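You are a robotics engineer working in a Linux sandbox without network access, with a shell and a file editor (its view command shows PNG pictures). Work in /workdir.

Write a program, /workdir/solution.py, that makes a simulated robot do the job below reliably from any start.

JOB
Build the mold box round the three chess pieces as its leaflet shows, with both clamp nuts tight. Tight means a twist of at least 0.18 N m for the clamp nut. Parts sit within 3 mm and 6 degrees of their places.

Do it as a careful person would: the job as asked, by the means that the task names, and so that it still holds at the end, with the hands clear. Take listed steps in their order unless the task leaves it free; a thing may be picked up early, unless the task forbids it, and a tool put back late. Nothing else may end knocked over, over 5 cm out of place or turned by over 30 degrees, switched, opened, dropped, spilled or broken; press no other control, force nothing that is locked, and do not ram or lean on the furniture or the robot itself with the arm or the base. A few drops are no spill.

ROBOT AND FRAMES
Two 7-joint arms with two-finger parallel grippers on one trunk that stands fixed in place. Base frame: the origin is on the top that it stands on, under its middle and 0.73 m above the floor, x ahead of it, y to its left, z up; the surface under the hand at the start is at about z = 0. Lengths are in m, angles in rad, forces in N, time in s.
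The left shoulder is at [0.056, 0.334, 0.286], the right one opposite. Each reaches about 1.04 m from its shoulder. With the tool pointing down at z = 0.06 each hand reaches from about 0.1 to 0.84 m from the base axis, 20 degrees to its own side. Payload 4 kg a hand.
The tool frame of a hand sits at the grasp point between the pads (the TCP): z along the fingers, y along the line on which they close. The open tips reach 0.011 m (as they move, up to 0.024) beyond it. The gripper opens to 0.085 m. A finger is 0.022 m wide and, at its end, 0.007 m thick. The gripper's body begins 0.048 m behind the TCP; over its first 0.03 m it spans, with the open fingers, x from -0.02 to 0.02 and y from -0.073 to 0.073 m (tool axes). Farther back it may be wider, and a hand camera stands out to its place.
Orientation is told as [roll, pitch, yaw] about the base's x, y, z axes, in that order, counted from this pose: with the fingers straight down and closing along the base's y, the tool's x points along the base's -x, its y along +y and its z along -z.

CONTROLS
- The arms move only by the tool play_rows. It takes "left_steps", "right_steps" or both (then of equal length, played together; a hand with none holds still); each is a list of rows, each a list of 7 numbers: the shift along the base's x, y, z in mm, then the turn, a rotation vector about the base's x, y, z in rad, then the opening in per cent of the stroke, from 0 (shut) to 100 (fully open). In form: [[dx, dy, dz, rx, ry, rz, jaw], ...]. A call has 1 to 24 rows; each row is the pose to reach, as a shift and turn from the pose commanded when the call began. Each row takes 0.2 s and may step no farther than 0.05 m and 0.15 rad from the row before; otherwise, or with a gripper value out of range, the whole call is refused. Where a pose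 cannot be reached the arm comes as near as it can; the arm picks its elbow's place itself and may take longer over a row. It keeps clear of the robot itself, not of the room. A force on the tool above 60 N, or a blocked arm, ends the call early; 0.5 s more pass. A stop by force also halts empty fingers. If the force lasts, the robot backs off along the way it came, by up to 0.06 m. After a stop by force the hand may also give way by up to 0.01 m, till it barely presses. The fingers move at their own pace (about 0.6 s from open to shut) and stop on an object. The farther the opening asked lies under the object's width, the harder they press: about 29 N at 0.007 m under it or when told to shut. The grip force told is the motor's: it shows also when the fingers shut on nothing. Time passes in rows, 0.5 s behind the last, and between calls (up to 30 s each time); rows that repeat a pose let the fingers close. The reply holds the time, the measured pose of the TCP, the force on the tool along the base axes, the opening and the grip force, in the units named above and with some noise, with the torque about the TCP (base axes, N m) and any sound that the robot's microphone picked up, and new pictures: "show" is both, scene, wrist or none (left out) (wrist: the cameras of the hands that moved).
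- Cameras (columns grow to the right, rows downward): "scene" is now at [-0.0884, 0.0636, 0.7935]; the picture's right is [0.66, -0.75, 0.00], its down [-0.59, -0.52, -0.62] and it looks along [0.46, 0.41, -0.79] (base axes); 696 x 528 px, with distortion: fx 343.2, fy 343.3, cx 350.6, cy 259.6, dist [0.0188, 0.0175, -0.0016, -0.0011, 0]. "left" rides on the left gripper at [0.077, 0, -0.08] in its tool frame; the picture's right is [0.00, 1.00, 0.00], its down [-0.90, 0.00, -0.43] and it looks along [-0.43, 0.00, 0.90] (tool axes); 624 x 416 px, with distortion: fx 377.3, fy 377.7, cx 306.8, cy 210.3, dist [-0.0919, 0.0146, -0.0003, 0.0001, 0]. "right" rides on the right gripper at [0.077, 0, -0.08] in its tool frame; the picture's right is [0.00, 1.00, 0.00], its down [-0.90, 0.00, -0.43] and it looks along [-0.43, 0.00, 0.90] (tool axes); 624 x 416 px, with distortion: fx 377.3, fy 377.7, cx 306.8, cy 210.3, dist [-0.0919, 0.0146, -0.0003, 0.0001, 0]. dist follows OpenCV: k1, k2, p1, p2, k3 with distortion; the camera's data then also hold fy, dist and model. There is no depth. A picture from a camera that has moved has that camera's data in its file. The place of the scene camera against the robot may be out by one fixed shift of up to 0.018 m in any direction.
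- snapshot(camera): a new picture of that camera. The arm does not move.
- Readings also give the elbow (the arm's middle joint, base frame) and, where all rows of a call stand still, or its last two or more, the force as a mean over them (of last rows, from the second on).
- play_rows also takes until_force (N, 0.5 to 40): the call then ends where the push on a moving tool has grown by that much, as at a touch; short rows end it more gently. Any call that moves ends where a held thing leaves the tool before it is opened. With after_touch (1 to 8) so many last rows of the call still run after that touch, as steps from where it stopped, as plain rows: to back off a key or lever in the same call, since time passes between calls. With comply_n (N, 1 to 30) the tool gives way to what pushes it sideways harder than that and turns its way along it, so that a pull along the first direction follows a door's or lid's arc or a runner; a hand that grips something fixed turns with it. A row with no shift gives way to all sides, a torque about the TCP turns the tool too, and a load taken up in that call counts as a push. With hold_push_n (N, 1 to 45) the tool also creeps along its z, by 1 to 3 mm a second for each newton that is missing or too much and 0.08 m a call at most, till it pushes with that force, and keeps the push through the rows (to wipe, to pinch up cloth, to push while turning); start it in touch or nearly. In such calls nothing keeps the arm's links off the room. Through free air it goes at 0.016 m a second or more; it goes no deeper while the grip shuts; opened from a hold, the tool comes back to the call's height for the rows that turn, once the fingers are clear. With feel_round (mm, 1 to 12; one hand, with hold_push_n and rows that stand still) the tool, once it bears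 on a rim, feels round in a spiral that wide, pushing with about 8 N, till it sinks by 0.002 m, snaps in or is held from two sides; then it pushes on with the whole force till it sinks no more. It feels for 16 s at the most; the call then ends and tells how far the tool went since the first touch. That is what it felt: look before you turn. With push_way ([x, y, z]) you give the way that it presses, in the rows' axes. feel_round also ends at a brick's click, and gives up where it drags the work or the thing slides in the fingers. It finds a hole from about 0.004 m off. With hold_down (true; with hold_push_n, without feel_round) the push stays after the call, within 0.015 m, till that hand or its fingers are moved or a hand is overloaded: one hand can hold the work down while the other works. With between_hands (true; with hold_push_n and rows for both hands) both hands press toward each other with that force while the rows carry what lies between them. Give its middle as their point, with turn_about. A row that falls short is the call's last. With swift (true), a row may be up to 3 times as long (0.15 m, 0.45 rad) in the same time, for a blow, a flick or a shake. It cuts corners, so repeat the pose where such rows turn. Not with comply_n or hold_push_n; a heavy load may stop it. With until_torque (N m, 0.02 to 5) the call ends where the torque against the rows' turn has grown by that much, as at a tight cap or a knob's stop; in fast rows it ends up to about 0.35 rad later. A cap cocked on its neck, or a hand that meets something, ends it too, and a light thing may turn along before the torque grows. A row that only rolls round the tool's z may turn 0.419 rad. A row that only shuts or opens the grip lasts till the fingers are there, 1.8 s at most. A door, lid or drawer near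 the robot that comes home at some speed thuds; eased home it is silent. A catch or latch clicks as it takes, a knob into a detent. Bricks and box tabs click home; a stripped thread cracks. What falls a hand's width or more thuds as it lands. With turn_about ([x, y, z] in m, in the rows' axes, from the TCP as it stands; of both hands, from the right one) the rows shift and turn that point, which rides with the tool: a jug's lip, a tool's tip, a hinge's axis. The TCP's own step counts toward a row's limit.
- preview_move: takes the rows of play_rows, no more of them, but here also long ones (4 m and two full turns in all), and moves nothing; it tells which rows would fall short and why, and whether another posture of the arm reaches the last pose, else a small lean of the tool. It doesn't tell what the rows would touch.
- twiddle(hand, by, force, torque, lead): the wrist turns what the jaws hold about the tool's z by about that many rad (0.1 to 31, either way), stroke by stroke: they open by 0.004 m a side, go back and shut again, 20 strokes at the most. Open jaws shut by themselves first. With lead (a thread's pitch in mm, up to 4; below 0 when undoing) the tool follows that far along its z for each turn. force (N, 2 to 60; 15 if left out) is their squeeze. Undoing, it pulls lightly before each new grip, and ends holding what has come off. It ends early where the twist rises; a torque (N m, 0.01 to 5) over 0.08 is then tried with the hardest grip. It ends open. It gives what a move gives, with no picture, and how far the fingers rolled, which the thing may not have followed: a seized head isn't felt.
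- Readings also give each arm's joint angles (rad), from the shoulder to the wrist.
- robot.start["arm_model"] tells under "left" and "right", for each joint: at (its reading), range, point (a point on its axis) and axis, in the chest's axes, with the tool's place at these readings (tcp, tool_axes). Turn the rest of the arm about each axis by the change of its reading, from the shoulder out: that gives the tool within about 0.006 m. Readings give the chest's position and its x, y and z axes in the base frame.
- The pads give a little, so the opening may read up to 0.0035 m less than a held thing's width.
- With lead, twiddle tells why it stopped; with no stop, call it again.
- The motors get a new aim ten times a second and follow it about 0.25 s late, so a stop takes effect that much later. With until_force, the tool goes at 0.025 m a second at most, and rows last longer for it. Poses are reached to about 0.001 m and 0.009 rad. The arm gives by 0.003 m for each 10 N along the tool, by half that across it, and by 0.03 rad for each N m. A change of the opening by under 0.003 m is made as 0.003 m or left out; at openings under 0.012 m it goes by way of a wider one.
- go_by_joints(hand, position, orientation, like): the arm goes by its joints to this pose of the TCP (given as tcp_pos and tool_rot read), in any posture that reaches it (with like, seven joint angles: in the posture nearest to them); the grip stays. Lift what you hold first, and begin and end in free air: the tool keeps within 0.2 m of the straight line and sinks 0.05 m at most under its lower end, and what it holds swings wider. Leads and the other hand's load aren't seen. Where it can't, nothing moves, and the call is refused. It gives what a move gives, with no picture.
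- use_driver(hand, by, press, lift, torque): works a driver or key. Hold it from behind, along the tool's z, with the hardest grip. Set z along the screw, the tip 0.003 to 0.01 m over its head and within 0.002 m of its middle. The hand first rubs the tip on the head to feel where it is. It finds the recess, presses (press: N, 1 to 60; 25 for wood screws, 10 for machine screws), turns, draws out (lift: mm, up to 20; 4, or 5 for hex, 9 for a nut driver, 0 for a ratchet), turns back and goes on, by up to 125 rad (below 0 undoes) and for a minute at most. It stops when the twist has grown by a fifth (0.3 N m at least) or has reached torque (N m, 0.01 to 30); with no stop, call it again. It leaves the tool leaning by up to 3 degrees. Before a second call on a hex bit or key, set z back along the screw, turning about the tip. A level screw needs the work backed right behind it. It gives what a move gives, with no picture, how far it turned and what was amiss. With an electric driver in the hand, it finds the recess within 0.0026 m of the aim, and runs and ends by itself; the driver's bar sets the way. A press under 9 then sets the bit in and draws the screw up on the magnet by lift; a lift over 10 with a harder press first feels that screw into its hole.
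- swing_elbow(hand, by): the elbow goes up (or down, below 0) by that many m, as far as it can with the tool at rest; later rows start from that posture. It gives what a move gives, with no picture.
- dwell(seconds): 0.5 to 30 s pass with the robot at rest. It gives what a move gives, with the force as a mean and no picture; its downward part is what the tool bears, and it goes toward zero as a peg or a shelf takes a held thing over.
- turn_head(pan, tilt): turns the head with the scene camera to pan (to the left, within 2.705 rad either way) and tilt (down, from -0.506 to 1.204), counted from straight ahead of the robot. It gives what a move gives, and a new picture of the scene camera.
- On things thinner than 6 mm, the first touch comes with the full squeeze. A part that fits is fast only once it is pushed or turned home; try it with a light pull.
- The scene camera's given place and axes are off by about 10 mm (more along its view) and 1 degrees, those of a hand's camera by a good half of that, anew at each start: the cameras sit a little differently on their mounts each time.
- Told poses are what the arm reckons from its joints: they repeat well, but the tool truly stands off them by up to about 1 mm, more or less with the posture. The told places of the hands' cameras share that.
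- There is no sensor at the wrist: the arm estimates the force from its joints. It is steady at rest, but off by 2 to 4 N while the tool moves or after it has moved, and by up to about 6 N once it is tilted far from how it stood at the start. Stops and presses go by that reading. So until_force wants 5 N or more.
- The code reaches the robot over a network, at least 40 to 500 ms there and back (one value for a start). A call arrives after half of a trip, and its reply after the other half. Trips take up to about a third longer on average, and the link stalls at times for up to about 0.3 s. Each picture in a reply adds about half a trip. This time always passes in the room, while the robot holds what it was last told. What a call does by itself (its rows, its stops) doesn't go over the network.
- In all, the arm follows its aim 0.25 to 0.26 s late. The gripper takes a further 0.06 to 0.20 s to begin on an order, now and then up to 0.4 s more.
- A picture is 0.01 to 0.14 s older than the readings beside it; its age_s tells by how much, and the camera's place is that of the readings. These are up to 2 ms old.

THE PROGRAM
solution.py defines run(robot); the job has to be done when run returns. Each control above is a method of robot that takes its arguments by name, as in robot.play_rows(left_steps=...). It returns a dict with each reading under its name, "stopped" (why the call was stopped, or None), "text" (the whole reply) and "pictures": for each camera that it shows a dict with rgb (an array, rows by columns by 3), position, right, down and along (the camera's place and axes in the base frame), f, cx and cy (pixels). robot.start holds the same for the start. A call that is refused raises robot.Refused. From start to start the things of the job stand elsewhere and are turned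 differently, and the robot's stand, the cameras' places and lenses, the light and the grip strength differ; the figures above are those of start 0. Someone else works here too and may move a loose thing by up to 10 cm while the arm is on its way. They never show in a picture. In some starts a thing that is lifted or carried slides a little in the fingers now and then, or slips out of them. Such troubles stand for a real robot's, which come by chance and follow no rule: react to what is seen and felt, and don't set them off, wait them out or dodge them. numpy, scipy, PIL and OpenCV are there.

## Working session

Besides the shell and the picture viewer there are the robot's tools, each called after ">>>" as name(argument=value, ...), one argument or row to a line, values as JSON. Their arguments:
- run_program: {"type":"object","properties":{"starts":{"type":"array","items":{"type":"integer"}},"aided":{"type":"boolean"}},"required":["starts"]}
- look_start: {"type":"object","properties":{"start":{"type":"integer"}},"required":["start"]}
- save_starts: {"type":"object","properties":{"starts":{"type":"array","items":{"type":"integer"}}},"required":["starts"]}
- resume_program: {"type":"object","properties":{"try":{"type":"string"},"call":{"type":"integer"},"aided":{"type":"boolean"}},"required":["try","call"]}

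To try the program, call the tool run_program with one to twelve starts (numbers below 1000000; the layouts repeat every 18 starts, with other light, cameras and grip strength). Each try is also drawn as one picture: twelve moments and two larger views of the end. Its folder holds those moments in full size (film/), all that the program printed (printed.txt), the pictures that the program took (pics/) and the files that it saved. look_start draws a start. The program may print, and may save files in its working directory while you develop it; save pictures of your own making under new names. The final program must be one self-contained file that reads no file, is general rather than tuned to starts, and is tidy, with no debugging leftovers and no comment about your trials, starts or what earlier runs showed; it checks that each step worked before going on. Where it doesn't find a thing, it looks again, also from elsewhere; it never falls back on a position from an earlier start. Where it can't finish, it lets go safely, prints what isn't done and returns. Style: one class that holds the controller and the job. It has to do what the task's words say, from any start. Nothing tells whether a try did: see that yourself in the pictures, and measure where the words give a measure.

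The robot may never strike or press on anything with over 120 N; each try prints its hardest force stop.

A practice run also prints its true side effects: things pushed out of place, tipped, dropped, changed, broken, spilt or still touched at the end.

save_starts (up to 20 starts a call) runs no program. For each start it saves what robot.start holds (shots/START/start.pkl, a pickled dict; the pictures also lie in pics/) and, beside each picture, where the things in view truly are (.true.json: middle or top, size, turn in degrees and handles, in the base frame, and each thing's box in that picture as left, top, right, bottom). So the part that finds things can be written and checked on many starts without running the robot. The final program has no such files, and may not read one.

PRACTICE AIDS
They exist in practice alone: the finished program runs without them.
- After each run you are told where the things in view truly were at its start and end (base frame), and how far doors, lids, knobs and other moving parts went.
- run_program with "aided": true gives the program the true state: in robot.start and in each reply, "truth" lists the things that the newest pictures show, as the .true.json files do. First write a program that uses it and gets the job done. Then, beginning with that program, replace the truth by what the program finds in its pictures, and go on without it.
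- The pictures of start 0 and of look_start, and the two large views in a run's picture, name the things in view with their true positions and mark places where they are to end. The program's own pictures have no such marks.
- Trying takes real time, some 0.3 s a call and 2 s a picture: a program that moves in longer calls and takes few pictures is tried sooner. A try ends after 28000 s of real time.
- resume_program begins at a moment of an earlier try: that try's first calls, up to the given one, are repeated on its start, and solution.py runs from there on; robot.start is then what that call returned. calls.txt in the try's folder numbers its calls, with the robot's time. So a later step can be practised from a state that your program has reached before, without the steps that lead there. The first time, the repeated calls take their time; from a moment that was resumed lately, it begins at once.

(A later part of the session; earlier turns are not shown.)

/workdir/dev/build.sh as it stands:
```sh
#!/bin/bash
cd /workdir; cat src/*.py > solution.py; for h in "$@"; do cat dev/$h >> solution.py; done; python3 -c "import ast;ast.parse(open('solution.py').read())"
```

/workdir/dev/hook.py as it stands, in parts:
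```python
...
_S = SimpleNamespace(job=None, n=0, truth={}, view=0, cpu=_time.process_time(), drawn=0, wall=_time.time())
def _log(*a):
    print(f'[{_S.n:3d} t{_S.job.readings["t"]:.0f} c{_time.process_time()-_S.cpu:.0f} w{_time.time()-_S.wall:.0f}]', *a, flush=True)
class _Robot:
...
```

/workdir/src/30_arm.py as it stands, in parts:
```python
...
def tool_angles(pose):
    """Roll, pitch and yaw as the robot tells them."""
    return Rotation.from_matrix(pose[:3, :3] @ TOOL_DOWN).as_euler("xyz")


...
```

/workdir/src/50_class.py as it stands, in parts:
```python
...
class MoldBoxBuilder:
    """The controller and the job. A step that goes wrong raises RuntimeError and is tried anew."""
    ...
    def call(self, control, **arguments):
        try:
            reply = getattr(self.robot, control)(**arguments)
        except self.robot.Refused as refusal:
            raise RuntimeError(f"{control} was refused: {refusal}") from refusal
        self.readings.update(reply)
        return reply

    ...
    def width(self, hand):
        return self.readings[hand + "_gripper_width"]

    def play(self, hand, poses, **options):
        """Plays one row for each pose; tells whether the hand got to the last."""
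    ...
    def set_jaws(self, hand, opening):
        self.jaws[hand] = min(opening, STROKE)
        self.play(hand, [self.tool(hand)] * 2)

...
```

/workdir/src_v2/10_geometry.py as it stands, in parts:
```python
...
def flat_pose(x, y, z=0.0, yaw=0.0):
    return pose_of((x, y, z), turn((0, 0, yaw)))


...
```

```bash
cd /workdir; sed -n 725,775p src/50_class.py; cat dev/lib.py dev/resume.py dev/drops.py; ls dev runs
```

```text
        part, holder, high = self.load, place.holder, self.tool(hand)[2, 3]

        def goal(height, aside=0.0):
            across = pose_at(place)[:3, 1] * aside
            return shifted(holder.pose @ way, UP * height + across) @ inverse(part.grip)

        def seated():
            self.check_load(hand)
            short, run = self.tool(hand)[2, 3] - goal(place.stop)[2, 3], place.depth - place.stop
            return short < min(run / 2, max(0.005, run / 4))

        for aside in (0, 0, 0) if holder is self.base else (0, 0.0015, -0.0015, 0.003, -0.003):
            for height in (place.depth + 0.012, place.depth + 0.004):
                view = self.look(hand)
                if not self.track(holder, view) and holder is self.base and height > place.depth + 0.01:
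                    self.watch_base([])
                    self.travel(hand, shifted(goal(0), UP * (high - goal(0)[2, 3])))
                    view = self.look(hand)
                    self.track(holder, view)
                self.feel_grip(hand, view)
                self.descend(hand, goal(height, aside), 0.01)
                self.check_load(hand)
            self.descend(hand, goal(place.stop - 0.0015, aside), 0.003)
            if not seated() and holder is self.base:
                self.play(hand, [self.tool(hand)] * 2, hold_push_n=TOUCH, feel_round=3, push_way=[0, 0, -1])
                self.descend(hand, self.at_height(hand, goal(place.stop - 0.0015)[2, 3]), 0.003)
            if seated():
                return
            self.move(hand, self.at_height(hand, high), 0.012)
            self.check_load(hand)
        raise RuntimeError(f"the {part.kind} did not go into its place")

    def lower(self, hand, goal):
        """Lets the load down to a pose of the tool, or till it bears on something."""
        if self.descend(hand, shifted(goal, UP * 0.02), 0.01):
            self.descend(hand, shifted(goal, UP * -0.0015), 0.003)
        self.check_load(hand)

    def release(self, hand, pose):
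        part, self.load = self.load, None
        part.pose, part.sure, part.seen_from, part.doubts = pose, False, np.inf, 0
        self.things.append(part)
        self.set_jaws(hand, part.width + KINDS[part.kind].room * 0.7)

    def deliver(self, hand, place, way):
        """Carries the load to a place and lets go of it there. One that was astray is to be looked over."""
        part, pose = self.load, place.holder.pose @ way
        self.travel(hand, self.hover_over(KINDS[part.kind], pose, inverse(part.grip), part.width))
        if place.depth:
            self.insert(hand, place, way)
        else:
import glob,json,pickle,sys,time
sys.path.insert(0,'/workdir/dev')
exec(''.join(open(f).read() for f in sorted(glob.glob('/workdir/src/*.py'))))
from sheet import sheet
np.set_printoptions(precision=4,suppress=True,linewidth=200)
def load_pic(path):
    p=json.load(open(path[:-4]+'.json')); p['rgb']=cv2.imread(path)[...,::-1].copy(); return p
def draw(view,bodies,others=(),scale=2,crop=False,size=400):
    os_=[outline(view,m,p,list(others)) for m,p in bodies]
    px=np.vstack([o.pixels for o in os_]+[np.zeros((0,2))])
    im=np.clip(view.rgb[...,::-1],0,255).astype('u1')
    if crop and len(px):
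        c=(px.max(0)+px.min(0))/2; s=max(40,np.ptp(px,axis=0).max()*0.6); scale=size/2/s
        im=cv2.warpAffine(im,np.array([[scale,0,size/2-c[0]*scale],[0,scale,size/2-c[1]*scale]]),(size,size),flags=cv2.INTER_CUBIC); px=(px-c)*scale+size/2
    else:
        im=cv2.resize(im,None,fx=scale,fy=scale,interpolation=cv2.INTER_CUBIC); px=(px+0.5)*scale-0.5
    for p in px: cv2.circle(im,tuple(np.round(p).astype(int)),1 if scale>1.3 else 0,(0,0,255),-1)
    return im
def show(pose): return f'{np.round(pose[:3,3]*1000,1)} {np.round(np.degrees(Rotation.from_matrix(pose[:3,:3]).as_euler("xyz")),1)}'
def load_view(path):
    p=load_pic(path); return view_of(p,colour_cast(p['rgb']))
def load_looks(run):
    """views with the job's state at each look of a run"""
    run=glob.glob(f'/workdir/runs/{run}*')[0]
    out=[]; f=open(f'{run}/looks.pkl','rb')
    pics={p[:-5]+'.png':json.load(open(p))['position'] for p in sorted(glob.glob(f'{run}/pics/*.json')) if 'true' not in p}
    used=set()
    while True:
        try: s=pickle.load(f)
        except EOFError: break
        c=[p for p,q in pics.items() if np.abs(np.array(q)-s['told'][:3,3]).max()<1e-6 and s['camera'] in p.split('/')[-1]]
        s['file']=([p for p in c if p not in used and '/000_' not in p] or c)[0]; used.add(s['file']); out.append(s)
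    return out
def view_at(s):
    v=view_of(load_pic(s['file']),s['cast']); v.pose=s['pose']; v.camera=s['camera']; v.yaw=0
    assert np.abs(v.told-s['told']).max()<1e-3
    if s['camera'] in HANDS: v.fingers=[(finger_mesh(s['width']),s['tool'])]
    return v
def job_at(s,start=7):
    J=MoldBoxBuilder(SimpleNamespace(start=pickle.load(open(f'/workdir/shots/{start%18}/start.pkl','rb'))))
    J.things=[SimpleNamespace(**{'astray':False,'doubts':0,**t}) for t in s['things']]; b=J.known('base')
    if b: J.base.pose=b[0].pose; J.things=[J.base]+all_but(J.things,b)
    J.mounts={h:np.eye(4) for h in HANDS}
    J.parked={h:np.vstack([rod(J.arms[h].shoulder,J.arms[h].shoulder+[0,0,0.4],0.07),rod(J.resting_pose(h,1.6*g,0.27,0)[:3,3]+[0,0,0.08],J.resting_pose(h,1.6*g,0.27,0)[:3,3]+[0,0,0.3],0.11)]) for h,g in zip(HANDS,(1,-1))}
    if b: J.area=np.vstack([carry(t.pose,KINDS[t.kind].mesh.points)[:,:2] for t in J.things if t.kind!='leaflet'])
    for seat in J.seats:
        seat.part=next((t for t in J.known(seat.kind) if np.linalg.norm(t.pose[:3,3]-pose_at(seat)[:3,3])<0.003),None)
    if s['camera'] in HANDS:
        h=s['camera']; J.active=h; J.load=s['load'] and SimpleNamespace(**{'astray':False,**s['load']})
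        J.readings[h+'_tcp_pos']=s['tool'][:3,3]; J.readings[h+'_tool_rot']=tool_angles(s['tool']); J.readings[h+'_gripper_width']=s['width']
    return J
import sys,glob,base64,zlib
run,n=sys.argv[1],int(sys.argv[2])
d=glob.glob(f"/workdir/runs/{run}*")[0]
b=base64.b64encode(zlib.compress(open(f"{d}/state_{n:03d}.pkl","rb").read())).decode()
open("/workdir/dev/res.py","w").write(f"\n_RESUME = ({n}, {b!r})\n")
print(d,len(b))

def _run(self):
    rng = np.random.default_rng(int(1e4 * abs(self.readings["right_moment"][0] + self.readings["left_tcp_pos"][1] + self.readings["left_ft_force"][1])))
    self.get_bearings(); self.survey()
    names = ["short wall", "long wall", "post", "rook", "bishop", "pawn", "nut", "long wall", "short wall", "post"]
    for name in names:
        try:
            if not self.loose(name): continue
            seats = [s for s in self.seats if s.kind == name]
            plan = self.plan(self.loose(name), [(s, self.base.pose @ s.pose) for s in seats])
            if not plan: continue
            hand, part, kind = plan.hand, plan.part, KINDS[name]
            self.jaws[hand] = kind.width + kind.room
            self.travel(hand, self.hover_over(part.pose, kind, plan.grasp))
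            if not self.measure(part, self.look(hand)) or part.kind != name: continue
            try:
                self.pick(plan)
                path = self.find_route(hand, self.hover_over(plan.target, kind, plan.grasp))
                rows = paced(path, 0.03, True); k = int(max(1, len(rows) * rng.choice([0.05, 0.15, 0.3, 0.5, 0.8])))
                steps = [step_between(self.tool(hand), p) * [1000, 1000, 1000, 1, 1, 1] for p in rows[:min(k + 3, 24)]]
                self.call("play_rows", **{hand + "_steps": [[*map(float, s), 0.0 if i < k - 1 else 60.0] for i, s in enumerate(steps)]})
            except RuntimeError as t:
                print(t)
                if "slipped" not in str(t): self.let_go(); continue
            self.load = None; self.jaws[hand] = STROKE
            at = self.tool(hand)[:3, 3] * [1, 1, 0]
            _log("DROP", name, at)
            self.look_at(at, 0.38)
            ts = [t for t in _S.truth if t["name"] == _NAMES[name] and all(np.linalg.norm(middle_of(o) - t["centre"]) > 0.006 for o in self.known(name)) and t["centre"] not in _S.drops]
            _log("   fallen", [(t["centre"], t["yaw"], t["tilt"], t["foot_top_z"]) for t in ts])
            if not ts: continue
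            t = min(ts, key=lambda t: np.linalg.norm(t["centre"] - at)); _S.drops.append(t["centre"])
            yaws, first = [], _S.n
            for k in range(3):
                v = self.look_at(np.array(t["centre"]), 0.2, avoid=yaws, aslant=0.6)
                if v is not None: yaws.append(tool_angles(self.tool(v.camera))[2])
            _pickle.dump(dict(name=name, truth=t, first=first, last=_S.n, at=at), open("drops.pkl", "ab"))
        except RuntimeError as t:
            print(t)
_S.drops = []
MoldBoxBuilder.run = _run
dev:
ba.pkl
ba.py
basefit.pkl
build.sh
colours.py
drops.py
fall.py
fitbase.py
fitparts.py
fitrack.py
hook.py
keep.py
lay.py
lib.py
lib0.py
nut1.py
rectpieces.py
resume.py
sheet.py
stat.py
t1.py
t10.py
t11.py
t12.py
t13.py
t14.py
t15.py
t16.py
t17.py
t18.py
t19.py
t2.py
t20.py
t21.py
t22.py
t23.py
t24.py
t25.py
t26.py
t27.py
t3.py
t4.py
t5.py
t6.py
t7.py
t8.py
t9.py
vis0.py

runs:
002_start1
003_start7
004_start7
005_start7
006_start7
007_start7
008_start7
009_start7
010_start7
011_start7
012_start0
012_start6
013_start1
013_start15
013_start2
013_start3
013_start4
013_start5
014_start10
014_start11
014_start12
014_start13
014_start14
014_start7
014_start8
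014_start9
015_start5
016_start5
017_start16
017_start17
017_start19
017_start20
017_start21
017_start23
017_start24
017_start27
017_start31
017_start33
```

```bash
cd /workdir; grep -n -E "^\[(39[0-9]|4[0-4][0-9])" runs/017_start16/printed.txt | cut -c1-330 | head -90; ls runs/017_start16/state_*; sed -n 420,440p runs/017_start16/calls.txt | cut -c1-300
```

```text
346:[390 t979 c116 w1290]       [(' base', [0.2, -0.4, 49.0], -88.0, 0), ('frame', [0.2, -0.4, 82.0], -88.0, 0), ('p nut', [-291.2, 148.8, 7.0], -139.0, 0), ('p nut', [-100.8, -1.2, 94.0], -51.0, 0)]
347:[392 t981 c116 w1293]   track base True [361.4 460.5   0. ] [  0.    0.  -87.8] err [ 0.4 -0.5 -0.5] yaw 0 tilt 0
348:[392 t981 c116 w1293] filled [('clamp nut', array([-291. ,  150.7,    7. ]), 0, [0.0, 0.014]), ('clamp nut', array([-101.6,   -0.6,   94. ]), 0, [0.087, 0.101])]
349:[392 t981 c118 w1294] plan nut [0.502 0.757] 1.45 left lean 0/0 w26 -> base [0.365 0.359 0.086] tilt 0
350:[394 t988 c118 w1300] travel left [0.502 0.757 0.141] [ 0.   -0.    1.31] J [-0.87  0.88 -0.24  1.05  0.2   1.23  2.48]
351:[395 t988 c118 w1301] measure nut True [501.2 757.4  -0.2] [-0. -0. -0.] err [ 0.2  0.4 -0.2] yaw 139 tilt 0
352:[395 t988 c120 w1302] approached nut [0.501 0.757] 1.39 left lean 0/0 w26 -> base [0.365 0.359 0.086] tilt 0
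353:[398 t996 c120 w1309]   shows nut True [0.1 0.1 0.2] err [0.3 0.5 0. ] yaw 139 tilt 0
354:[400 t999 c120 w1312]   forget nut [0.501 0.757 0.   ]
355:[401 t1002 c120 w1316] picked nut width 0.0256 grip [ 0.1 -0.1 28.9] [-179.9    0.4 -105. ]
356:[402 t1006 c120 w1323] travel left [0.365 0.359 0.141] [0.01 0.   1.61] J [-0.34  0.28 -0.29  2.18  0.12  0.7   1.5 ]
357:[403 t1006 c120 w1323]   track base True [361.5 460.8   0. ] [  0.    0.  -87.8] err [ 0.5 -0.2 -0.5] yaw 0 tilt 0
358:[403 t1006 c120 w1323]   grip [ 0.7  0.3 29. ] [-179.9    0.4 -105. ] 1.0 160 0.11 w 0.0256 err [-0.1 -0.3 -0.4] yaw 140 tilt 0
359:[405 t1007 c120 w1326]   track base True [361.8 460.7   0. ] [  0.    0.  -87.8] err [ 0.8 -0.3 -0.5] yaw 0 tilt 0
360:[405 t1007 c120 w1326]   grip [ 1.  -0.1 29. ] [-179.9    0.4 -105. ] 1.0 160 0.11 w 0.0256 err [ 0.1 -0.6  0.1] yaw 139 tilt 0
361:[407 t1010 c120 w1332] inserted nut base [-2.1, -2.4, 3.2]
362:[409 t1013 c120 w1341] delivered nut base [365.8 358.7  86. ] [  0.    0.  -87.8]
363:[410 t1013 c120 w1477]    tw 12.5 12.497 6
364:[411 t1073 c120 w1603]    tw 12.5 12.497 6
365:[412 t1132 c120 w1686]    tw 6.421926535897931 6.423 4
366:[412 t1165 c120 w1686] twiddle left 5 0.12 False [363.1 358.5 118.3] [ 177.7   -1.4 -117.5]
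367:[413 t1165 c121 w1686]       [(' base', [-0.4, -2.8, 49.0], -89.0, 0), ('frame', [-0.3, -1.8, 82.0], -89.0, 0), ('p nut', [101.7, -3.8, 94.0], -149.0, 0)]
368:[415 t1166 c121 w1688]   track base True [359.8 460.3   0. ] [  0.    0.  -88.7] err [ 0.8 -0.7 -0.5] yaw 0 tilt 0
369:[415 t1166 c121 w1688] filled [('clamp nut', array([101.5,  -0.1,  94. ]), 0, [0.087, 0.101])]
370:[417 t1174 c123 w1696] travel left [0.362 0.358 0.141] [0.   0.   2.64] J [-0.38  0.27 -0.34  2.19  0.15  0.7   0.44]
371:[418 t1174 c123 w1696]   track base True [360.3 460.8   0. ] [  0.    0.  -88.8] err [ 1.3 -0.2 -0.5] yaw 0 tilt 0
372:[421 t1177 c123 w1784]    tw 12.5 6.144 4
373:[421 t1177 c123 w1784]    stopped twiddle the twist at the wrist rose to the torque asked for [0.3622, 0.3584, 0.1135] [-0.8, -1.1, -2.4] 0.0389
374:[421 t1210 c123 w1784] twiddle left 9 0.12 True [362.2 358.4 113.5] [-179.9    0.1 -179.8]
375:[422 t1210 c123 w1785]       [(' base', [-0.2, -1.3, 49.0], -89.0, 0), ('frame', [-0.2, -0.3, 82.0], -89.0, 0), ('p nut', [102.1, -0.4, 93.0], 180.0, 0)]
376:[423 t1210 c123 w1820]    tw -2.5132741228718345 -2.513 2
377:[423 t1222 c123 w1820] twiddle left -0.4 0.12 False [362.4 358.6 113.8] [180.   -0.2 -35.7]
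378:[424 t1222 c123 w1821]       [(' base', [-0.2, -1.3, 49.0], -89.0, 0), ('frame', [-0.2, -1.3, 82.0], -89.0, 0), ('p nut', [102.1, -0.4, 93.0], -37.0, 0)]
379:[426 t1228 c125 w1828] travel left [0.358 0.563 0.141] [ 0.    0.   -2.86] J [-0.9   0.41 -0.3   1.98  0.17  0.78  0.2 ]
380:[427 t1228 c125 w1828]   track base True [359.9 460.3   0. ] [  0.    0.  -89.1] err [ 0.9 -0.7 -0.5] yaw -0 tilt 0
381:[430 t1232 c125 w1947]    tw 12.5 7.679 5
382:[430 t1232 c125 w1947]    stopped twiddle the grip shut on nothing [0.3598, 0.565, 0.113] [-1.8, -0.9, -0.7] 0.0
383:[430 t1285 c125 w1947] TROUBLE RuntimeError('the nut could not be turned: the grip shut on nothing')
385:[433 t1290 c125 w1952] travel left [0.385 0.418 0.201] [-0.    0.3  -1.03] J [-0.16  0.31 -0.17  1.92  0.35  1.11 -2.31]
386:[434 t1290 c126 w1953]   track base True [359.7 459.8   0. ] [  0.    0.  -87.9] err [-0.3 20.8 -0.5] yaw -1 tilt 0
387:[434 t1290 c126 w1953]   sits rook [-0.039  0.   ] False
388:[434 t1290 c126 w1953]   sits bishop [0.002 0.   ] False
389:[434 t1290 c126 w1953]   sits pawn [0.039 0.   ] False
390:[434 t1290 c126 w1953]   sits post [-0.068 -0.036] False
391:[434 t1290 c126 w1953]   sits post [ 0.068 -0.036] False
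392:[434 t1290 c126 w1953]   sits post [0.068 0.036] None
393:[434 t1290 c126 w1953]   sits post [-0.068  0.036] False
394:[434 t1290 c126 w1953]   sits short wall [-0.068  0.   ] None
395:[434 t1290 c126 w1953]   sits short wall [0.068 0.   ] None
396:[434 t1290 c126 w1953]   sits long wall [ 0.    -0.036] None
397:[434 t1290 c126 w1953]   sits long wall [0.    0.036] None
398:[434 t1290 c126 w1953]   sits nut [-0.102  0.   ] None
399:[434 t1290 c126 w1953]   sits nut [0.102 0.   ] False
400:[437 t1301 c126 w1960] travel left [0.352 0.509 0.201] [0.   0.31 1.72] J [-1.04  0.36 -0.36  1.87 -0.15  1.1   2.2 ]
401:[438 t1301 c126 w1961]   track base True [359.7 461.4   0. ] [  0.    0.  -87.8] err [-0.3 22.4 -0.5] yaw -1 tilt 0
402:[438 t1301 c126 w1961]   sits rook [-0.039  0.   ] False
403:[438 t1301 c126 w1961]   sits bishop [0.002 0.   ] False
404:[438 t1301 c126 w1961]   sits pawn [0.039 0.   ] False
405:[438 t1301 c126 w1961]   sits post [-0.068 -0.036] None
406:[438 t1301 c127 w1961]   sits post [ 0.068 -0.036] None
407:[438 t1301 c127 w1961]   sits post [0.068 0.036] None
408:[438 t1301 c127 w1961]   sits post [-0.068  0.036] False
409:[438 t1301 c127 w1961]   sits short wall [-0.068  0.   ] None
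410:[438 t1301 c127 w1961]   sits short wall [0.068 0.   ] None
411:[438 t1301 c127 w1961]   sits long wall [ 0.    -0.036] None
412:[438 t1301 c127 w1961]   sits long wall [0.    0.036] None
413:[438 t1301 c127 w1961]   sits nut [-0.102  0.   ] False
414:[438 t1301 c127 w1961]   sits nut [0.102 0.   ] None
415:[439 t1305 c127 w1964] travel left [0.312 0.473 0.201] [0.   0.31 2.9 ] J [-1.03  0.   -0.22  2.3  -0.4   0.72  1.33]
416:[440 t1305 c127 w1965]   track base True [359.6 459.6   0. ] [  0.    0.  -87.8] err [-0.4 20.6 -0.5] yaw -1 tilt 0
417:[440 t1305 c127 w1965]   sits rook [-0.039  0.   ] False
418:[440 t1305 c127 w1965]   sits bishop [0.002 0.   ] False
419:[440 t1305 c127 w1965]   sits pawn [0.039 0.   ] False
420:[440 t1305 c127 w1965]   sits post [-0.068 -0.036] False
421:[440 t1305 c127 w1965]   sits post [ 0.068 -0.036] False
422:[440 t1305 c127 w1965]   sits post [0.068 0.036] None
423:[440 t1305 c127 w1965]   sits post [-0.068  0.036] False
424:[440 t1305 c127 w1965]   sits short wall [-0.068  0.   ] None
425:[440 t1305 c127 w1965]   sits short wall [0.068 0.   ] None
426:[440 t1305 c127 w1965]   sits long wall [ 0.    -0.036] None
427:[440 t1305 c127 w1965]   sits long wall [0.    0.036] None
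428:[440 t1305 c127 w1965]   sits nut [-0.102  0.   ] False
429:[440 t1305 c127 w1965]   sits nut [0.102 0.   ] False
431:[440 t1305 c127 w1965]   forget rook [0.358 0.5   0.011]
433:[440 t1305 c127 w1965]   forget bishop [0.36  0.457 0.011]
435:[440 t1305 c127 w1965]   forget pawn [0.361 0.419 0.011]
437:[440 t1305 c127 w1965]   forget post [0.322 0.529 0.008]
439:[440 t1305 c127 w1965]   forget post [0.327 0.387 0.008]
441:[440 t1305 c127 w1965]   forget post [0.392 0.532 0.008]
443:[440 t1305 c127 w1965]   forget nut [0.356 0.566 0.086]
runs/017_start16/state_034.pkl
runs/017_start16/state_082.pkl
runs/017_start16/state_094.pkl
runs/017_start16/state_103.pkl
runs/017_start16/state_118.pkl
runs/017_start16/state_127.pkl
runs/017_start16/state_144.pkl
runs/017_start16/state_162.pkl
runs/017_start16/state_179.pkl
runs/017_start16/state_197.pkl
runs/017_start16/state_214.pkl
runs/017_start16/state_234.pkl
runs/017_start16/state_251.pkl
runs/017_start16/state_269.pkl
runs/017_start16/state_287.pkl
runs/017_start16/state_301.pkl
runs/017_start16/state_310.pkl
runs/017_start16/state_328.pkl
runs/017_start16/state_345.pkl
runs/017_start16/state_365.pkl
runs/017_start16/state_392.pkl
runs/017_start16/state_415.pkl
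runs/017_start16/state_440.pkl
runs/017_start16/state_605.pkl
runs/017_start16/state_636.pkl
420 1177.2 s play_rows
421 1209.9 s twiddle
422 1210.0 s snapshot
423 1221.7 s twiddle
424 1221.8 s snapshot
425 1223.4 s play_rows
426 1228.2 s play_rows
427 1228.3 s snapshot
428 1229.9 s play_rows
429 1231.5 s play_rows
430 1285.2 s twiddle
431 1286.6 s play_rows
432 1288.2 s play_rows
433 1290.5 s play_rows
434 1290.6 s snapshot
435 1295.3 s play_rows
436 1299.2 s play_rows
437 1301.2 s swing_elbow
438 1301.3 s snapshot
439 1305.2 s play_rows
440 1305.3 s snapshot
```

```bash
cd /workdir; cat > dev/nutA.py <<'EOF'

def run(robot):
    global _AID
    _AID = True
    J = _S.job = MoldBoxBuilder.__new__(MoldBoxBuilder)
    J.robot, J.readings, J.jaws, J.load = _Robot(robot), dict(robot.start), {"left": 0.038}, None
    h = "left"
    def rep(tag):
        r = J.call("snapshot", camera=h)
        _log(tag, "yaw", round(np.degrees(tool_angles(J.tool(h))[2]), 1), J.readings[h + "_tcp_pos"], "M", J.readings[h + "_moment"], "F", J.readings[h + "_ft_force"], "w", J.width(h), "g", J.readings[h + "_grip_force"],
             [(t["name"][-4:], t["centre"], t["yaw"]) for t in _S.truth if t["name"] in ("clamp nut", "mold base")])
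    def roll(angle, step, **o):
        tool, n = J.tool(h), int(np.ceil(abs(angle) / step))
        return J.play(h, [tool @ flat_pose(0, 0, angle * (k + 1) / n / 2 / np.pi / 1000 * (angle > 0), angle * (k + 1) / n) for k in range(n)], **o)
    rep("start")
    print(J.readings.get("text"))
    roll(-1.0, 0.3)
    for stroke in range(6):
        J.set_jaws(h, 0); rep("shut")
        done = not roll(2.0, 0.1, until_torque=0.1)
        print(J.readings["text"])
        rep("rolled")
        if done: break
        J.set_jaws(h, 0.036); roll(-2.0, 0.35)
    J.call("dwell", seconds=1); rep("dwelt"); print(J.readings["text"])
    for k in range(24):
        roll(0.04, 0.04); rep("step")
    J.call("dwell", seconds=1); rep("dwelt")
    J.set_jaws(h, 0.036); rep("open")
    J.set_jaws(h, 0); rep("shut")
    for k in range(20):
        roll(-0.04, 0.04); rep("back")
    J.set_jaws(h, 0.036); rep("open")
    print(" " * 2500 + "end")
EOF
dev/build.sh hook.py nutA.py; python3 -c "import solution"
```

```text
(no output)
```

>>> resume_program(
  try="017_start16",
  call=429,
  aided=true,
)

```text
start 16: the program ran to its end; ended at 1287 s after 104 calls; force stops 0; side effects: none; picture: runs/018_start16/film.png
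truly, at the start (base frame, m): mold base middle [0.361, 0.462, 0.049], turned -88.0 degrees; resin rook middle [0.314, 0.272, 0.025], turned 145.0 degrees; resin bishop middle [0.545, 0.209, 0.028], turned -83.0 degrees; resin pawn middle [0.453, 0.414, 0.022], turned -161.0 degrees; corner post middle [0.47, 0.2, 0.035], turned -69.0 degrees; corner post middle [0.165, 0.316, 0.035], turned -5.0 degrees; corner post middle [0.192, 0.194, 0.035], turned 87.0 degrees; corner post middle [0.451, 0.352, 0.035], turned 77.0 degrees; long wall middle [0.375, 0.775, 0.035], turned 0.0 degrees; long wall middle [0.375, 0.695, 0.035], turned 0.0 degrees; short wall middle [0.375, 0.735, 0.035], turned 0.0 degrees; short wall middle [0.375, 0.655, 0.035], turned 0.0 degrees; top frame middle [0.23, 0.48, 0.016], turned -90.0 degrees; clamp nut middle [0.501, 0.757, 0.007], turned -139.0 degrees; clamp nut middle [0.174, 0.719, 0.007], turned 12.0 degrees; small thumb nut middle [0.321, -0.152, 0.084], turned -90.0 degrees
truly, at the end (base frame, m): mold base middle [0.36, 0.461, 0.049], turned -89.0 degrees; resin rook middle [0.36, 0.5, 0.036], turned -47.0 degrees; resin bishop middle [0.36, 0.459, 0.039], turned -38.0 degrees; resin pawn middle [0.361, 0.422, 0.033], turned -146.0 degrees; corner post middle [0.326, 0.393, 0.043], turned 1.0 degrees; corner post middle [0.395, 0.53, 0.043], turned -179.0 degrees; long wall middle [0.325, 0.46, 0.047], turned -89.0 degrees; long wall middle [0.397, 0.461, 0.047], turned -89.0 degrees; short wall middle [0.361, 0.394, 0.047], turned 1.0 degrees; top frame middle [0.361, 0.461, 0.082], turned -89.0 degrees; clamp nut middle [0.362, 0.359, 0.093], turned -37.0 degrees; clamp nut middle [0.359, 0.563, 0.094], turned -125.0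 degrees; leaflet middle [0.591, 0.494, 0.133], turned -90.0 degrees; white insert carton middle [0.005, -0.665, 0.01], turned 4.0 degrees; brown flat box left front ear middle [0.171, -0.638, 0.002], turned to -0.0 degrees (shut 90.0, open 0.0); teal pulley middle [0.005, -0.75, 0.01], turned 180.0 degrees
truly, parts that move: brown flat box left front ear turns from 90 (shut) to 0 (open) degrees: -0 at the start, -0 to -0 on the way, -0 at the end
                                                                                                                                                                                                                                                                                                                                                                                                                                                                                                                                                                                                                                                                                                                                                                                                                                                                                                                                                                                                                                                                                                                                                                                                                                                                                                                                                                                                                                                                                                                                                                                                                                                                                                                                                                                                                                                                                                                                                                                                                       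                                                                                                                                                                                                                                                                                                                                                                                                                                                                                                                                                                         end
```

```bash
cd /workdir; cut -c1-260 runs/018_start16/printed.txt | grep -v "^ *$" | head -150
```

```text
[  1 t1232 c1 w1662] start yaw -164.1 [0.3586, 0.5622, 0.114] M [0.15, -0.14, 0.12] F [-0.3, -0.9, -0.4] w 0.0389 g 0.1 [('base', [0.359, 0.461, 0.049], -89.0), (' nut', [0.362, 0.359, 0.093], -37.0), (' nut', [0.357, 0.563, 0.094], -52.0)]
taken
[  4 t1235 c1 w1668] shut yaw -106.6 [0.3579, 0.5628, 0.1142] M [-0.07, -0.16, -0.03] F [-2.2, 1.5, 0.5] w 0.0256 g 39.7 [('base', [0.36, 0.461, 0.049], -89.0), (' nut', [0.362, 0.359, 0.093], -37.0), (' nut', [0.358, 0.563, 0.094], -52.0)]
[  5 t1235 c1 w1680]    stopped play_rows stopped in row 13 (left hand): the torque grew by the amount asked; the commanded pose is now the measured one [0.3584, 0.5631, 0.1141] [-2.8, 0.3, -2.3] 0.0256
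t: 1237.9
left_tcp_pos: [0.3584, 0.5631, 0.1141]
left_tool_rot: [0.0, 0.007, -2.986]
left_ft_force: [-2.8, 0.3, -2.3]
left_moment: [0.02, -0.43, -0.06]
left_gripper_width: 0.0256
left_grip_force: 39.7
left_joint angles: [-0.799, 0.447, -0.175, 2.016, 0.115, 0.682, 0.398]
left_elbow: [0.182, 0.463, 0.6659]
right_tcp_pos: [0.056, -0.6032, 0.4199]
right_tool_rot: [-0.004, -0.002, 1.543]
right_ft_force: [2.2, -0.7, -1.6]
right_moment: [-0.03, -0.07, 0.04]
right_gripper_width: 0.0852
right_grip_force: 0.0
right_joint angles: [-1.545, -0.096, 0.044, 1.588, 0.0, 1.651, -0.01]
right_elbow: [0.0539, -0.2899, 0.705]
left joints allow a turn about the tool's z of: [3.665, -4.712]
chest position: [-0.0, 0.0002, 0.2857]
chest axes: [[1.0, 0.0, 0.0], [0.0, 1.0, 0.0], [0.0, 0.0, 1.0]]
head pan, tilt: [-0.75, 1.002]
stopped in row 13 (left hand): the torque grew by the amount asked; the commanded pose is now the measured one
[  6 t1238 c1 w1681] rolled yaw -171.1 [0.3584, 0.5631, 0.1141] M [0.02, -0.43, -0.06] F [-2.8, 0.3, -2.3] w 0.0256 g 39.7 [('base', [0.36, 0.461, 0.049], -89.0), (' nut', [0.362, 0.359, 0.093], -37.0), (' nut', [0.359, 0.563, 0.094], -116.0)]
[  8 t1240 c1 w1687] dwelt yaw -171.1 [0.3584, 0.5631, 0.1141] M [0.01, -0.44, -0.08] F [-2.2, -0.3, -2.1] w 0.0256 g 39.8 [('base', [0.36, 0.461, 0.049], -89.0), (' nut', [0.362, 0.359, 0.093], -37.0), (' nut', [0.359, 0.563, 0.094], -116.0)]
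taken
[ 10 t1241 c1 w1691] step yaw -173.1 [0.3584, 0.5632, 0.114] M [-0.09, -0.56, -0.2] F [-3.1, 0.0, -1.2] w 0.0256 g 39.7 [('base', [0.36, 0.461, 0.049], -89.0), (' nut', [0.362, 0.359, 0.093], -37.0), (' nut', [0.359, 0.563, 0.094], -118.0)]
[ 12 t1242 c1 w1695] step yaw -175.7 [0.3584, 0.5632, 0.114] M [-0.02, -0.63, -0.13] F [-3.3, 0.2, -0.1] w 0.0256 g 40.1 [('base', [0.36, 0.461, 0.049], -89.0), (' nut', [0.362, 0.359, 0.093], -37.0), (' nut', [0.359, 0.563, 0.094], -121.0)]
[ 14 t1242 c1 w1699] step yaw -178.0 [0.3584, 0.5632, 0.114] M [0.02, -0.41, -0.14] F [-2.9, 0.3, 0.4] w 0.0256 g 40.1 [('base', [0.36, 0.461, 0.049], -89.0), (' nut', [0.362, 0.359, 0.093], -37.0), (' nut', [0.359, 0.563, 0.094], -123.0)]
[ 16 t1243 c1 w1703] step yaw -180.0 [0.3584, 0.5632, 0.114] M [0.13, -0.41, -0.01] F [-2.1, -0.3, -0.8] w 0.0256 g 39.6 [('base', [0.36, 0.461, 0.049], -89.0), (' nut', [0.362, 0.359, 0.093], -37.0), (' nut', [0.359, 0.563, 0.094], -125.0)]
[ 18 t1244 c1 w1707] step yaw 177.9 [0.3584, 0.5632, 0.114] M [0.1, -0.32, 0.08] F [-2.5, -0.1, -0.5] w 0.0256 g 40.6 [('base', [0.36, 0.461, 0.049], -89.0), (' nut', [0.362, 0.359, 0.093], -37.0), (' nut', [0.359, 0.563, 0.094], -127.0)]
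[ 20 t1245 c1 w1711] step yaw 175.6 [0.3584, 0.5633, 0.114] M [0.1, -0.38, -0.02] F [-1.7, -0.3, 0.0] w 0.0256 g 39.9 [('base', [0.36, 0.461, 0.049], -89.0), (' nut', [0.362, 0.359, 0.093], -37.0), (' nut', [0.359, 0.563, 0.094], -130.0)]
[ 22 t1246 c1 w1715] step yaw 172.9 [0.3584, 0.5633, 0.114] M [-0.06, -0.37, -0.06] F [-0.9, 0.3, 1.2] w 0.0256 g 39.8 [('base', [0.36, 0.461, 0.049], -89.0), (' nut', [0.362, 0.359, 0.093], -37.0), (' nut', [0.359, 0.563, 0.094], -132.0)]
[ 24 t1247 c1 w1719] step yaw 170.9 [0.3584, 0.5633, 0.114] M [0.02, -0.14, -0.06] F [-0.5, 0.3, 1.0] w 0.0256 g 39.8 [('base', [0.36, 0.461, 0.049], -89.0), (' nut', [0.362, 0.359, 0.093], -37.0), (' nut', [0.359, 0.563, 0.094], -134.0)]
[ 26 t1248 c1 w1723] step yaw 168.6 [0.3584, 0.5633, 0.114] M [0.18, -0.23, 0.02] F [-1.4, -0.5, -0.2] w 0.0256 g 40.2 [('base', [0.36, 0.461, 0.049], -89.0), (' nut', [0.362, 0.359, 0.093], -37.0), (' nut', [0.359, 0.563, 0.094], -137.0)]
[ 28 t1249 c1 w1728] step yaw 166.4 [0.3586, 0.5633, 0.1139] M [0.17, -0.23, -0.04] F [-1.1, -1.5, -1.5] w 0.0256 g 39.3 [('base', [0.36, 0.461, 0.049], -89.0), (' nut', [0.362, 0.359, 0.093], -37.0), (' nut', [0.359, 0.563, 0.094], -139.0)]
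[ 30 t1250 c1 w1732] step yaw 163.7 [0.3586, 0.5633, 0.1139] M [0.05, -0.22, -0.03] F [-0.9, 0.0, -0.4] w 0.0256 g 39.6 [('base', [0.36, 0.461, 0.049], -89.0), (' nut', [0.362, 0.359, 0.093], -37.0), (' nut', [0.359, 0.563, 0.094], -142.0)]
[ 32 t1251 c1 w1736] step yaw 161.7 [0.3586, 0.5633, 0.1139] M [0.13, -0.11, -0.06] F [-1.2, 0.1, 0.1] w 0.0256 g 39.7 [('base', [0.36, 0.461, 0.049], -89.0), (' nut', [0.362, 0.359, 0.093], -37.0), (' nut', [0.359, 0.563, 0.094], -144.0)]
[ 34 t1252 c1 w1740] step yaw 159.3 [0.3587, 0.5633, 0.1139] M [0.17, -0.19, -0.23] F [-0.4, 0.4, 0.6] w 0.0256 g 40.1 [('base', [0.36, 0.461, 0.049], -89.0), (' nut', [0.362, 0.359, 0.093], -37.0), (' nut', [0.359, 0.563, 0.094], -146.0)]
[ 36 t1253 c1 w1743] step yaw 157.1 [0.3587, 0.5633, 0.1139] M [0.03, -0.27, -0.04] F [-0.5, 1.0, 0.0] w 0.0256 g 39.9 [('base', [0.36, 0.461, 0.049], -89.0), (' nut', [0.362, 0.359, 0.093], -37.0), (' nut', [0.359, 0.563, 0.094], -148.0)]
[ 38 t1254 c1 w1747] step yaw 154.9 [0.3586, 0.5633, 0.1138] M [-0.22, 0.03, -0.05] F [-0.3, 1.1, -0.7] w 0.0256 g 39.5 [('base', [0.36, 0.461, 0.049], -89.0), (' nut', [0.362, 0.359, 0.093], -37.0), (' nut', [0.359, 0.563, 0.094], -150.0)]
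[ 40 t1255 c1 w1751] step yaw 152.2 [0.3587, 0.5633, 0.1138] M [0.21, -0.17, -0.21] F [-0.9, -1.2, -0.9] w 0.0256 g 39.7 [('base', [0.36, 0.461, 0.049], -89.0), (' nut', [0.362, 0.359, 0.093], -37.0), (' nut', [0.359, 0.563, 0.094], -153.0)]
[ 42 t1256 c1 w1756] step yaw 150.1 [0.3587, 0.5633, 0.1138] M [-0.02, -0.38, -0.12] F [-1.6, 0.0, -0.4] w 0.0256 g 39.8 [('base', [0.36, 0.461, 0.049], -89.0), (' nut', [0.362, 0.359, 0.093], -37.0), (' nut', [0.359, 0.563, 0.094], -155.0)]
[ 44 t1256 c1 w1760] step yaw 147.9 [0.3587, 0.5633, 0.1138] M [0.08, -0.44, 0.07] F [-2.8, 0.3, -0.7] w 0.0256 g 39.5 [('base', [0.36, 0.461, 0.049], -89.0), (' nut', [0.362, 0.359, 0.093], -37.0), (' nut', [0.359, 0.563, 0.094], -157.0)]
[ 46 t1257 c1 w1764] step yaw 145.7 [0.3587, 0.5633, 0.1138] M [0.18, -0.14, 0.0] F [0.1, -1.0, -0.5] w 0.0256 g 39.9 [('base', [0.36, 0.461, 0.049], -89.0), (' nut', [0.362, 0.359, 0.093], -37.0), (' nut', [0.359, 0.563, 0.094], -159.0)]
[ 48 t1258 c1 w1768] step yaw 143.4 [0.3587, 0.5633, 0.1138] M [-0.06, 0.01, -0.16] F [0.9, 0.0, -0.4] w 0.0256 g 40.1 [('base', [0.36, 0.461, 0.049], -89.0), (' nut', [0.362, 0.359, 0.093], -37.0), (' nut', [0.359, 0.563, 0.094], -162.0)]
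[ 50 t1259 c1 w1773] step yaw 141.0 [0.3588, 0.5634, 0.1138] M [-0.16, -0.3, -0.04] F [-1.4, 0.9, -0.7] w 0.0256 g 39.9 [('base', [0.36, 0.461, 0.049], -89.0), (' nut', [0.362, 0.359, 0.093], -37.0), (' nut', [0.359, 0.563, 0.094], -164.0)]
[ 52 t1260 c1 w1777] step yaw 138.9 [0.3588, 0.5634, 0.1138] M [-0.02, -0.25, 0.07] F [-0.5, 0.8, -0.1] w 0.0256 g 39.8 [('base', [0.36, 0.461, 0.049], -89.0), (' nut', [0.362, 0.359, 0.093], -37.0), (' nut', [0.359, 0.563, 0.094], -166.0)]
[ 54 t1261 c1 w1781] step yaw 136.5 [0.3588, 0.5634, 0.1138] M [0.08, -0.23, -0.19] F [-0.1, -0.4, -1.0] w 0.0256 g 39.5 [('base', [0.36, 0.461, 0.049], -89.0), (' nut', [0.362, 0.359, 0.093], -37.0), (' nut', [0.359, 0.563, 0.094], -168.0)]
[ 56 t1262 c1 w1785] step yaw 134.2 [0.3588, 0.5634, 0.1138] M [-0.14, -0.27, -0.02] F [0.2, 0.4, 0.5] w 0.0256 g 39.3 [('base', [0.36, 0.461, 0.049], -89.0), (' nut', [0.362, 0.359, 0.093], -37.0), (' nut', [0.359, 0.563, 0.094], -171.0)]
[ 58 t1264 c1 w1794] dwelt yaw 134.2 [0.3588, 0.5634, 0.1138] M [-0.14, -0.28, -0.04] F [0.2, 0.5, 0.5] w 0.0256 g 39.9 [('base', [0.36, 0.461, 0.049], -89.0), (' nut', [0.362, 0.359, 0.093], -37.0), (' nut', [0.359, 0.563, 0.094], -171.0)]
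[ 60 t1266 c1 w1797] open yaw 134.2 [0.3588, 0.5634, 0.1138] M [-0.15, -0.28, -0.02] F [0.0, 0.4, 0.3] w 0.0364 g 0.0 [('base', [0.36, 0.461, 0.049], -89.0), (' nut', [0.362, 0.359, 0.093], -37.0), (' nut', [0.359, 0.563, 0.094], -171.0)]
[ 62 t1267 c1 w1801] shut yaw 134.2 [0.3588, 0.5634, 0.1138] M [-0.14, -0.27, -0.01] F [0.1, 0.4, 0.5] w 0.0256 g 39.8 [('base', [0.36, 0.461, 0.049], -89.0), (' nut', [0.362, 0.359, 0.093], -37.0), (' nut', [0.359, 0.563, 0.094], -171.0)]
[ 64 t1268 c1 w1805] back yaw 136.5 [0.3588, 0.5634, 0.1138] M [-0.14, -0.22, 0.02] F [-0.4, 1.0, 0.6] w 0.0256 g 39.9 [('base', [0.36, 0.461, 0.049], -89.0), (' nut', [0.362, 0.359, 0.093], -37.0), (' nut', [0.359, 0.563, 0.094], -168.0)]
[ 66 t1269 c1 w1809] back yaw 138.6 [0.3588, 0.5634, 0.1138] M [-0.13, -0.31, -0.08] F [-1.1, 1.0, 0.9] w 0.0256 g 39.9 [('base', [0.36, 0.461, 0.049], -89.0), (' nut', [0.362, 0.359, 0.093], -37.0), (' nut', [0.359, 0.563, 0.094], -166.0)]
[ 68 t1270 c1 w1813] back yaw 140.8 [0.3588, 0.5634, 0.1138] M [-0.04, -0.38, -0.08] F [-1.6, 0.7, 1.0] w 0.0256 g 39.7 [('base', [0.36, 0.461, 0.049], -89.0), (' nut', [0.362, 0.359, 0.093], -37.0), (' nut', [0.359, 0.563, 0.094], -164.0)]
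[ 70 t1271 c1 w1816] back yaw 143.2 [0.3587, 0.5633, 0.1138] M [0.04, -0.33, -0.2] F [-1.4, -0.3, 0.8] w 0.0256 g 39.4 [('base', [0.36, 0.461, 0.049], -89.0), (' nut', [0.362, 0.359, 0.093], -37.0), (' nut', [0.359, 0.563, 0.094], -162.0)]
[ 72 t1272 c1 w1820] back yaw 145.5 [0.3587, 0.5633, 0.1138] M [0.06, -0.35, 0.02] F [-1.4, 0.6, 1.3] w 0.0256 g 39.4 [('base', [0.36, 0.461, 0.049], -89.0), (' nut', [0.362, 0.359, 0.093], -37.0), (' nut', [0.359, 0.563, 0.094], -159.0)]
[ 74 t1273 c1 w1823] back yaw 147.6 [0.3587, 0.5633, 0.1138] M [0.18, -0.14, -0.13] F [-1.2, 0.0, 0.1] w 0.0256 g 40.2 [('base', [0.36, 0.461, 0.049], -89.0), (' nut', [0.362, 0.359, 0.093], -37.0), (' nut', [0.359, 0.563, 0.094], -157.0)]
[ 76 t1274 c1 w1827] back yaw 149.8 [0.3587, 0.5633, 0.1138] M [0.28, -0.21, -0.26] F [-0.6, -1.5, -0.6] w 0.0256 g 40.1 [('base', [0.36, 0.461, 0.049], -89.0), (' nut', [0.362, 0.359, 0.093], -37.0), (' nut', [0.359, 0.563, 0.094], -155.0)]
[ 78 t1274 c1 w1831] back yaw 152.5 [0.3587, 0.5633, 0.1138] M [0.21, -0.12, -0.18] F [-0.6, -1.6, 0.1] w 0.0256 g 39.6 [('base', [0.36, 0.461, 0.049], -89.0), (' nut', [0.362, 0.359, 0.093], -37.0), (' nut', [0.359, 0.563, 0.094], -152.0)]
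[ 80 t1275 c1 w1834] back yaw 154.5 [0.3587, 0.5633, 0.1138] M [0.16, -0.26, -0.1] F [-1.0, -0.2, 0.1] w 0.0256 g 39.9 [('base', [0.36, 0.461, 0.049], -89.0), (' nut', [0.362, 0.359, 0.093], -37.0), (' nut', [0.359, 0.563, 0.094], -150.0)]
[ 82 t1276 c1 w1838] back yaw 156.7 [0.3587, 0.5632, 0.1138] M [0.1, -0.28, -0.11] F [-1.7, -0.5, -1.0] w 0.0256 g 39.5 [('base', [0.36, 0.461, 0.049], -89.0), (' nut', [0.362, 0.359, 0.093], -37.0), (' nut', [0.359, 0.563, 0.094], -148.0)]
[ 84 t1277 c2 w1842] back yaw 159.4 [0.3587, 0.5632, 0.1138] M [0.07, -0.4, -0.03] F [-1.7, 0.0, -2.0] w 0.0256 g 39.5 [('base', [0.36, 0.461, 0.049], -89.0), (' nut', [0.362, 0.359, 0.093], -37.0), (' nut', [0.359, 0.563, 0.094], -146.0)]
[ 86 t1278 c2 w1846] back yaw 161.4 [0.3587, 0.5632, 0.1138] M [0.1, -0.44, -0.04] F [-2.1, -0.9, -1.6] w 0.0256 g 39.7 [('base', [0.36, 0.461, 0.049], -89.0), (' nut', [0.362, 0.359, 0.093], -37.0), (' nut', [0.359, 0.563, 0.094], -144.0)]
[ 88 t1279 c2 w1850] back yaw 163.7 [0.3587, 0.5632, 0.1139] M [0.03, -0.17, -0.08] F [-1.5, 0.1, -1.0] w 0.0256 g 39.8 [('base', [0.36, 0.461, 0.049], -89.0), (' nut', [0.362, 0.359, 0.093], -37.0), (' nut', [0.359, 0.563, 0.094], -141.0)]
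[ 90 t1280 c2 w1854] back yaw 165.9 [0.3587, 0.5632, 0.1139] M [0.02, -0.43, -0.06] F [-1.6, -0.7, -0.9] w 0.0256 g 39.8 [('base', [0.36, 0.461, 0.049], -89.0), (' nut', [0.362, 0.359, 0.093], -37.0), (' nut', [0.359, 0.563, 0.094], -139.0)]
[ 92 t1281 c2 w1857] back yaw 168.5 [0.3587, 0.5631, 0.1139] M [0.15, -0.27, 0.01] F [-1.1, -1.2, -0.8] w 0.0256 g 39.9 [('base', [0.36, 0.461, 0.049], -89.0), (' nut', [0.362, 0.359, 0.093], -37.0), (' nut', [0.359, 0.563, 0.094], -136.0)]
[ 94 t1282 c2 w1861] back yaw 170.5 [0.3587, 0.5631, 0.1139] M [0.08, -0.43, -0.1] F [-1.9, 0.6, -1.6] w 0.0256 g 40.2 [('base', [0.36, 0.461, 0.049], -89.0), (' nut', [0.362, 0.359, 0.093], -37.0), (' nut', [0.359, 0.563, 0.094], -134.0)]
[ 96 t1283 c2 w1866] back yaw 172.7 [0.3587, 0.5631, 0.1139] M [0.18, -0.25, -0.05] F [-1.8, 0.0, -1.2] w 0.0256 g 39.8 [('base', [0.36, 0.461, 0.049], -89.0), (' nut', [0.362, 0.359, 0.093], -37.0), (' nut', [0.359, 0.563, 0.094], -132.0)]
[ 98 t1284 c2 w1870] back yaw 175.4 [0.3587, 0.5631, 0.1139] M [-0.03, -0.15, -0.08] F [-0.8, 1.1, -1.4] w 0.0256 g 39.7 [('base', [0.36, 0.461, 0.049], -89.0), (' nut', [0.362, 0.359, 0.093], -37.0), (' nut', [0.359, 0.563, 0.094], -130.0)]
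[100 t1285 c2 w1875] back yaw 177.7 [0.3587, 0.5631, 0.1139] M [-0.08, -0.32, -0.14] F [-1.3, 0.8, 0.2] w 0.0256 g 39.6 [('base', [0.36, 0.461, 0.049], -89.0), (' nut', [0.362, 0.359, 0.093], -37.0), (' nut', [0.359, 0.563, 0.094], -127.0)]
[102 t1286 c2 w1879] back yaw 179.8 [0.3587, 0.563, 0.1139] M [0.14, -0.43, -0.2] F [-2.3, -0.5, -0.6] w 0.0256 g 39.5 [('base', [0.36, 0.461, 0.049], -89.0), (' nut', [0.362, 0.359, 0.093], -37.0), (' nut', [0.359, 0.563, 0.094], -125.0)]
[104 t1287 c2 w1882] open yaw 179.8 [0.3587, 0.5631, 0.1139] M [0.16, -0.42, -0.18] F [-2.1, -0.7, -0.6] w 0.0364 g 0.0 [('base', [0.36, 0.461, 0.049], -89.0), (' nut', [0.362, 0.359, 0.093], -37.0), (' nut', [0.359, 0.563, 0.094], -125.0)]
```

```bash
cd /workdir; cat > dev/nutB.py <<'EOF'

def run(robot):
    global _AID
    _AID = True
    J = _S.job = MoldBoxBuilder.__new__(MoldBoxBuilder)
    J.robot, J.readings, J.jaws, J.load = _Robot(robot), dict(robot.start), {"left": 0.038}, None
    h = "left"
    def rep(tag):
        r = J.call("snapshot", camera=h)
        _log(tag, "yaw", round(np.degrees(tool_angles(J.tool(h))[2]), 1), J.readings[h + "_tcp_pos"], "w", J.width(h),
             [(t["name"][-4:], t["centre"], t["yaw"]) for t in _S.truth if t["name"] in ("clamp nut", "mold base")])
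    rep("start")
    for T, by in ((0.08, 12.5), (0.12, 4), (0.15, 3), (0.18, 3), (0.20, 2), (0.18, 1), (0.22, 2), (0.24, 2), (0.18, 1), (0.26, 2), (0.28, 2), (0.32, 2)):
        t0 = J.readings["t"]
        r = J.call("twiddle", hand=h, by=by, force=20, torque=T, lead=1.0)
        print([l for l in r["text"].split("\n") if not l.startswith(("left_", "right", "chest", "head"))], r["t"] - t0)
        rep(f"T {T}")
    print(" " * 2500 + "end")
EOF
dev/build.sh hook.py nutB.py; python3 -c "import solution"
```

```text
(no output)
```

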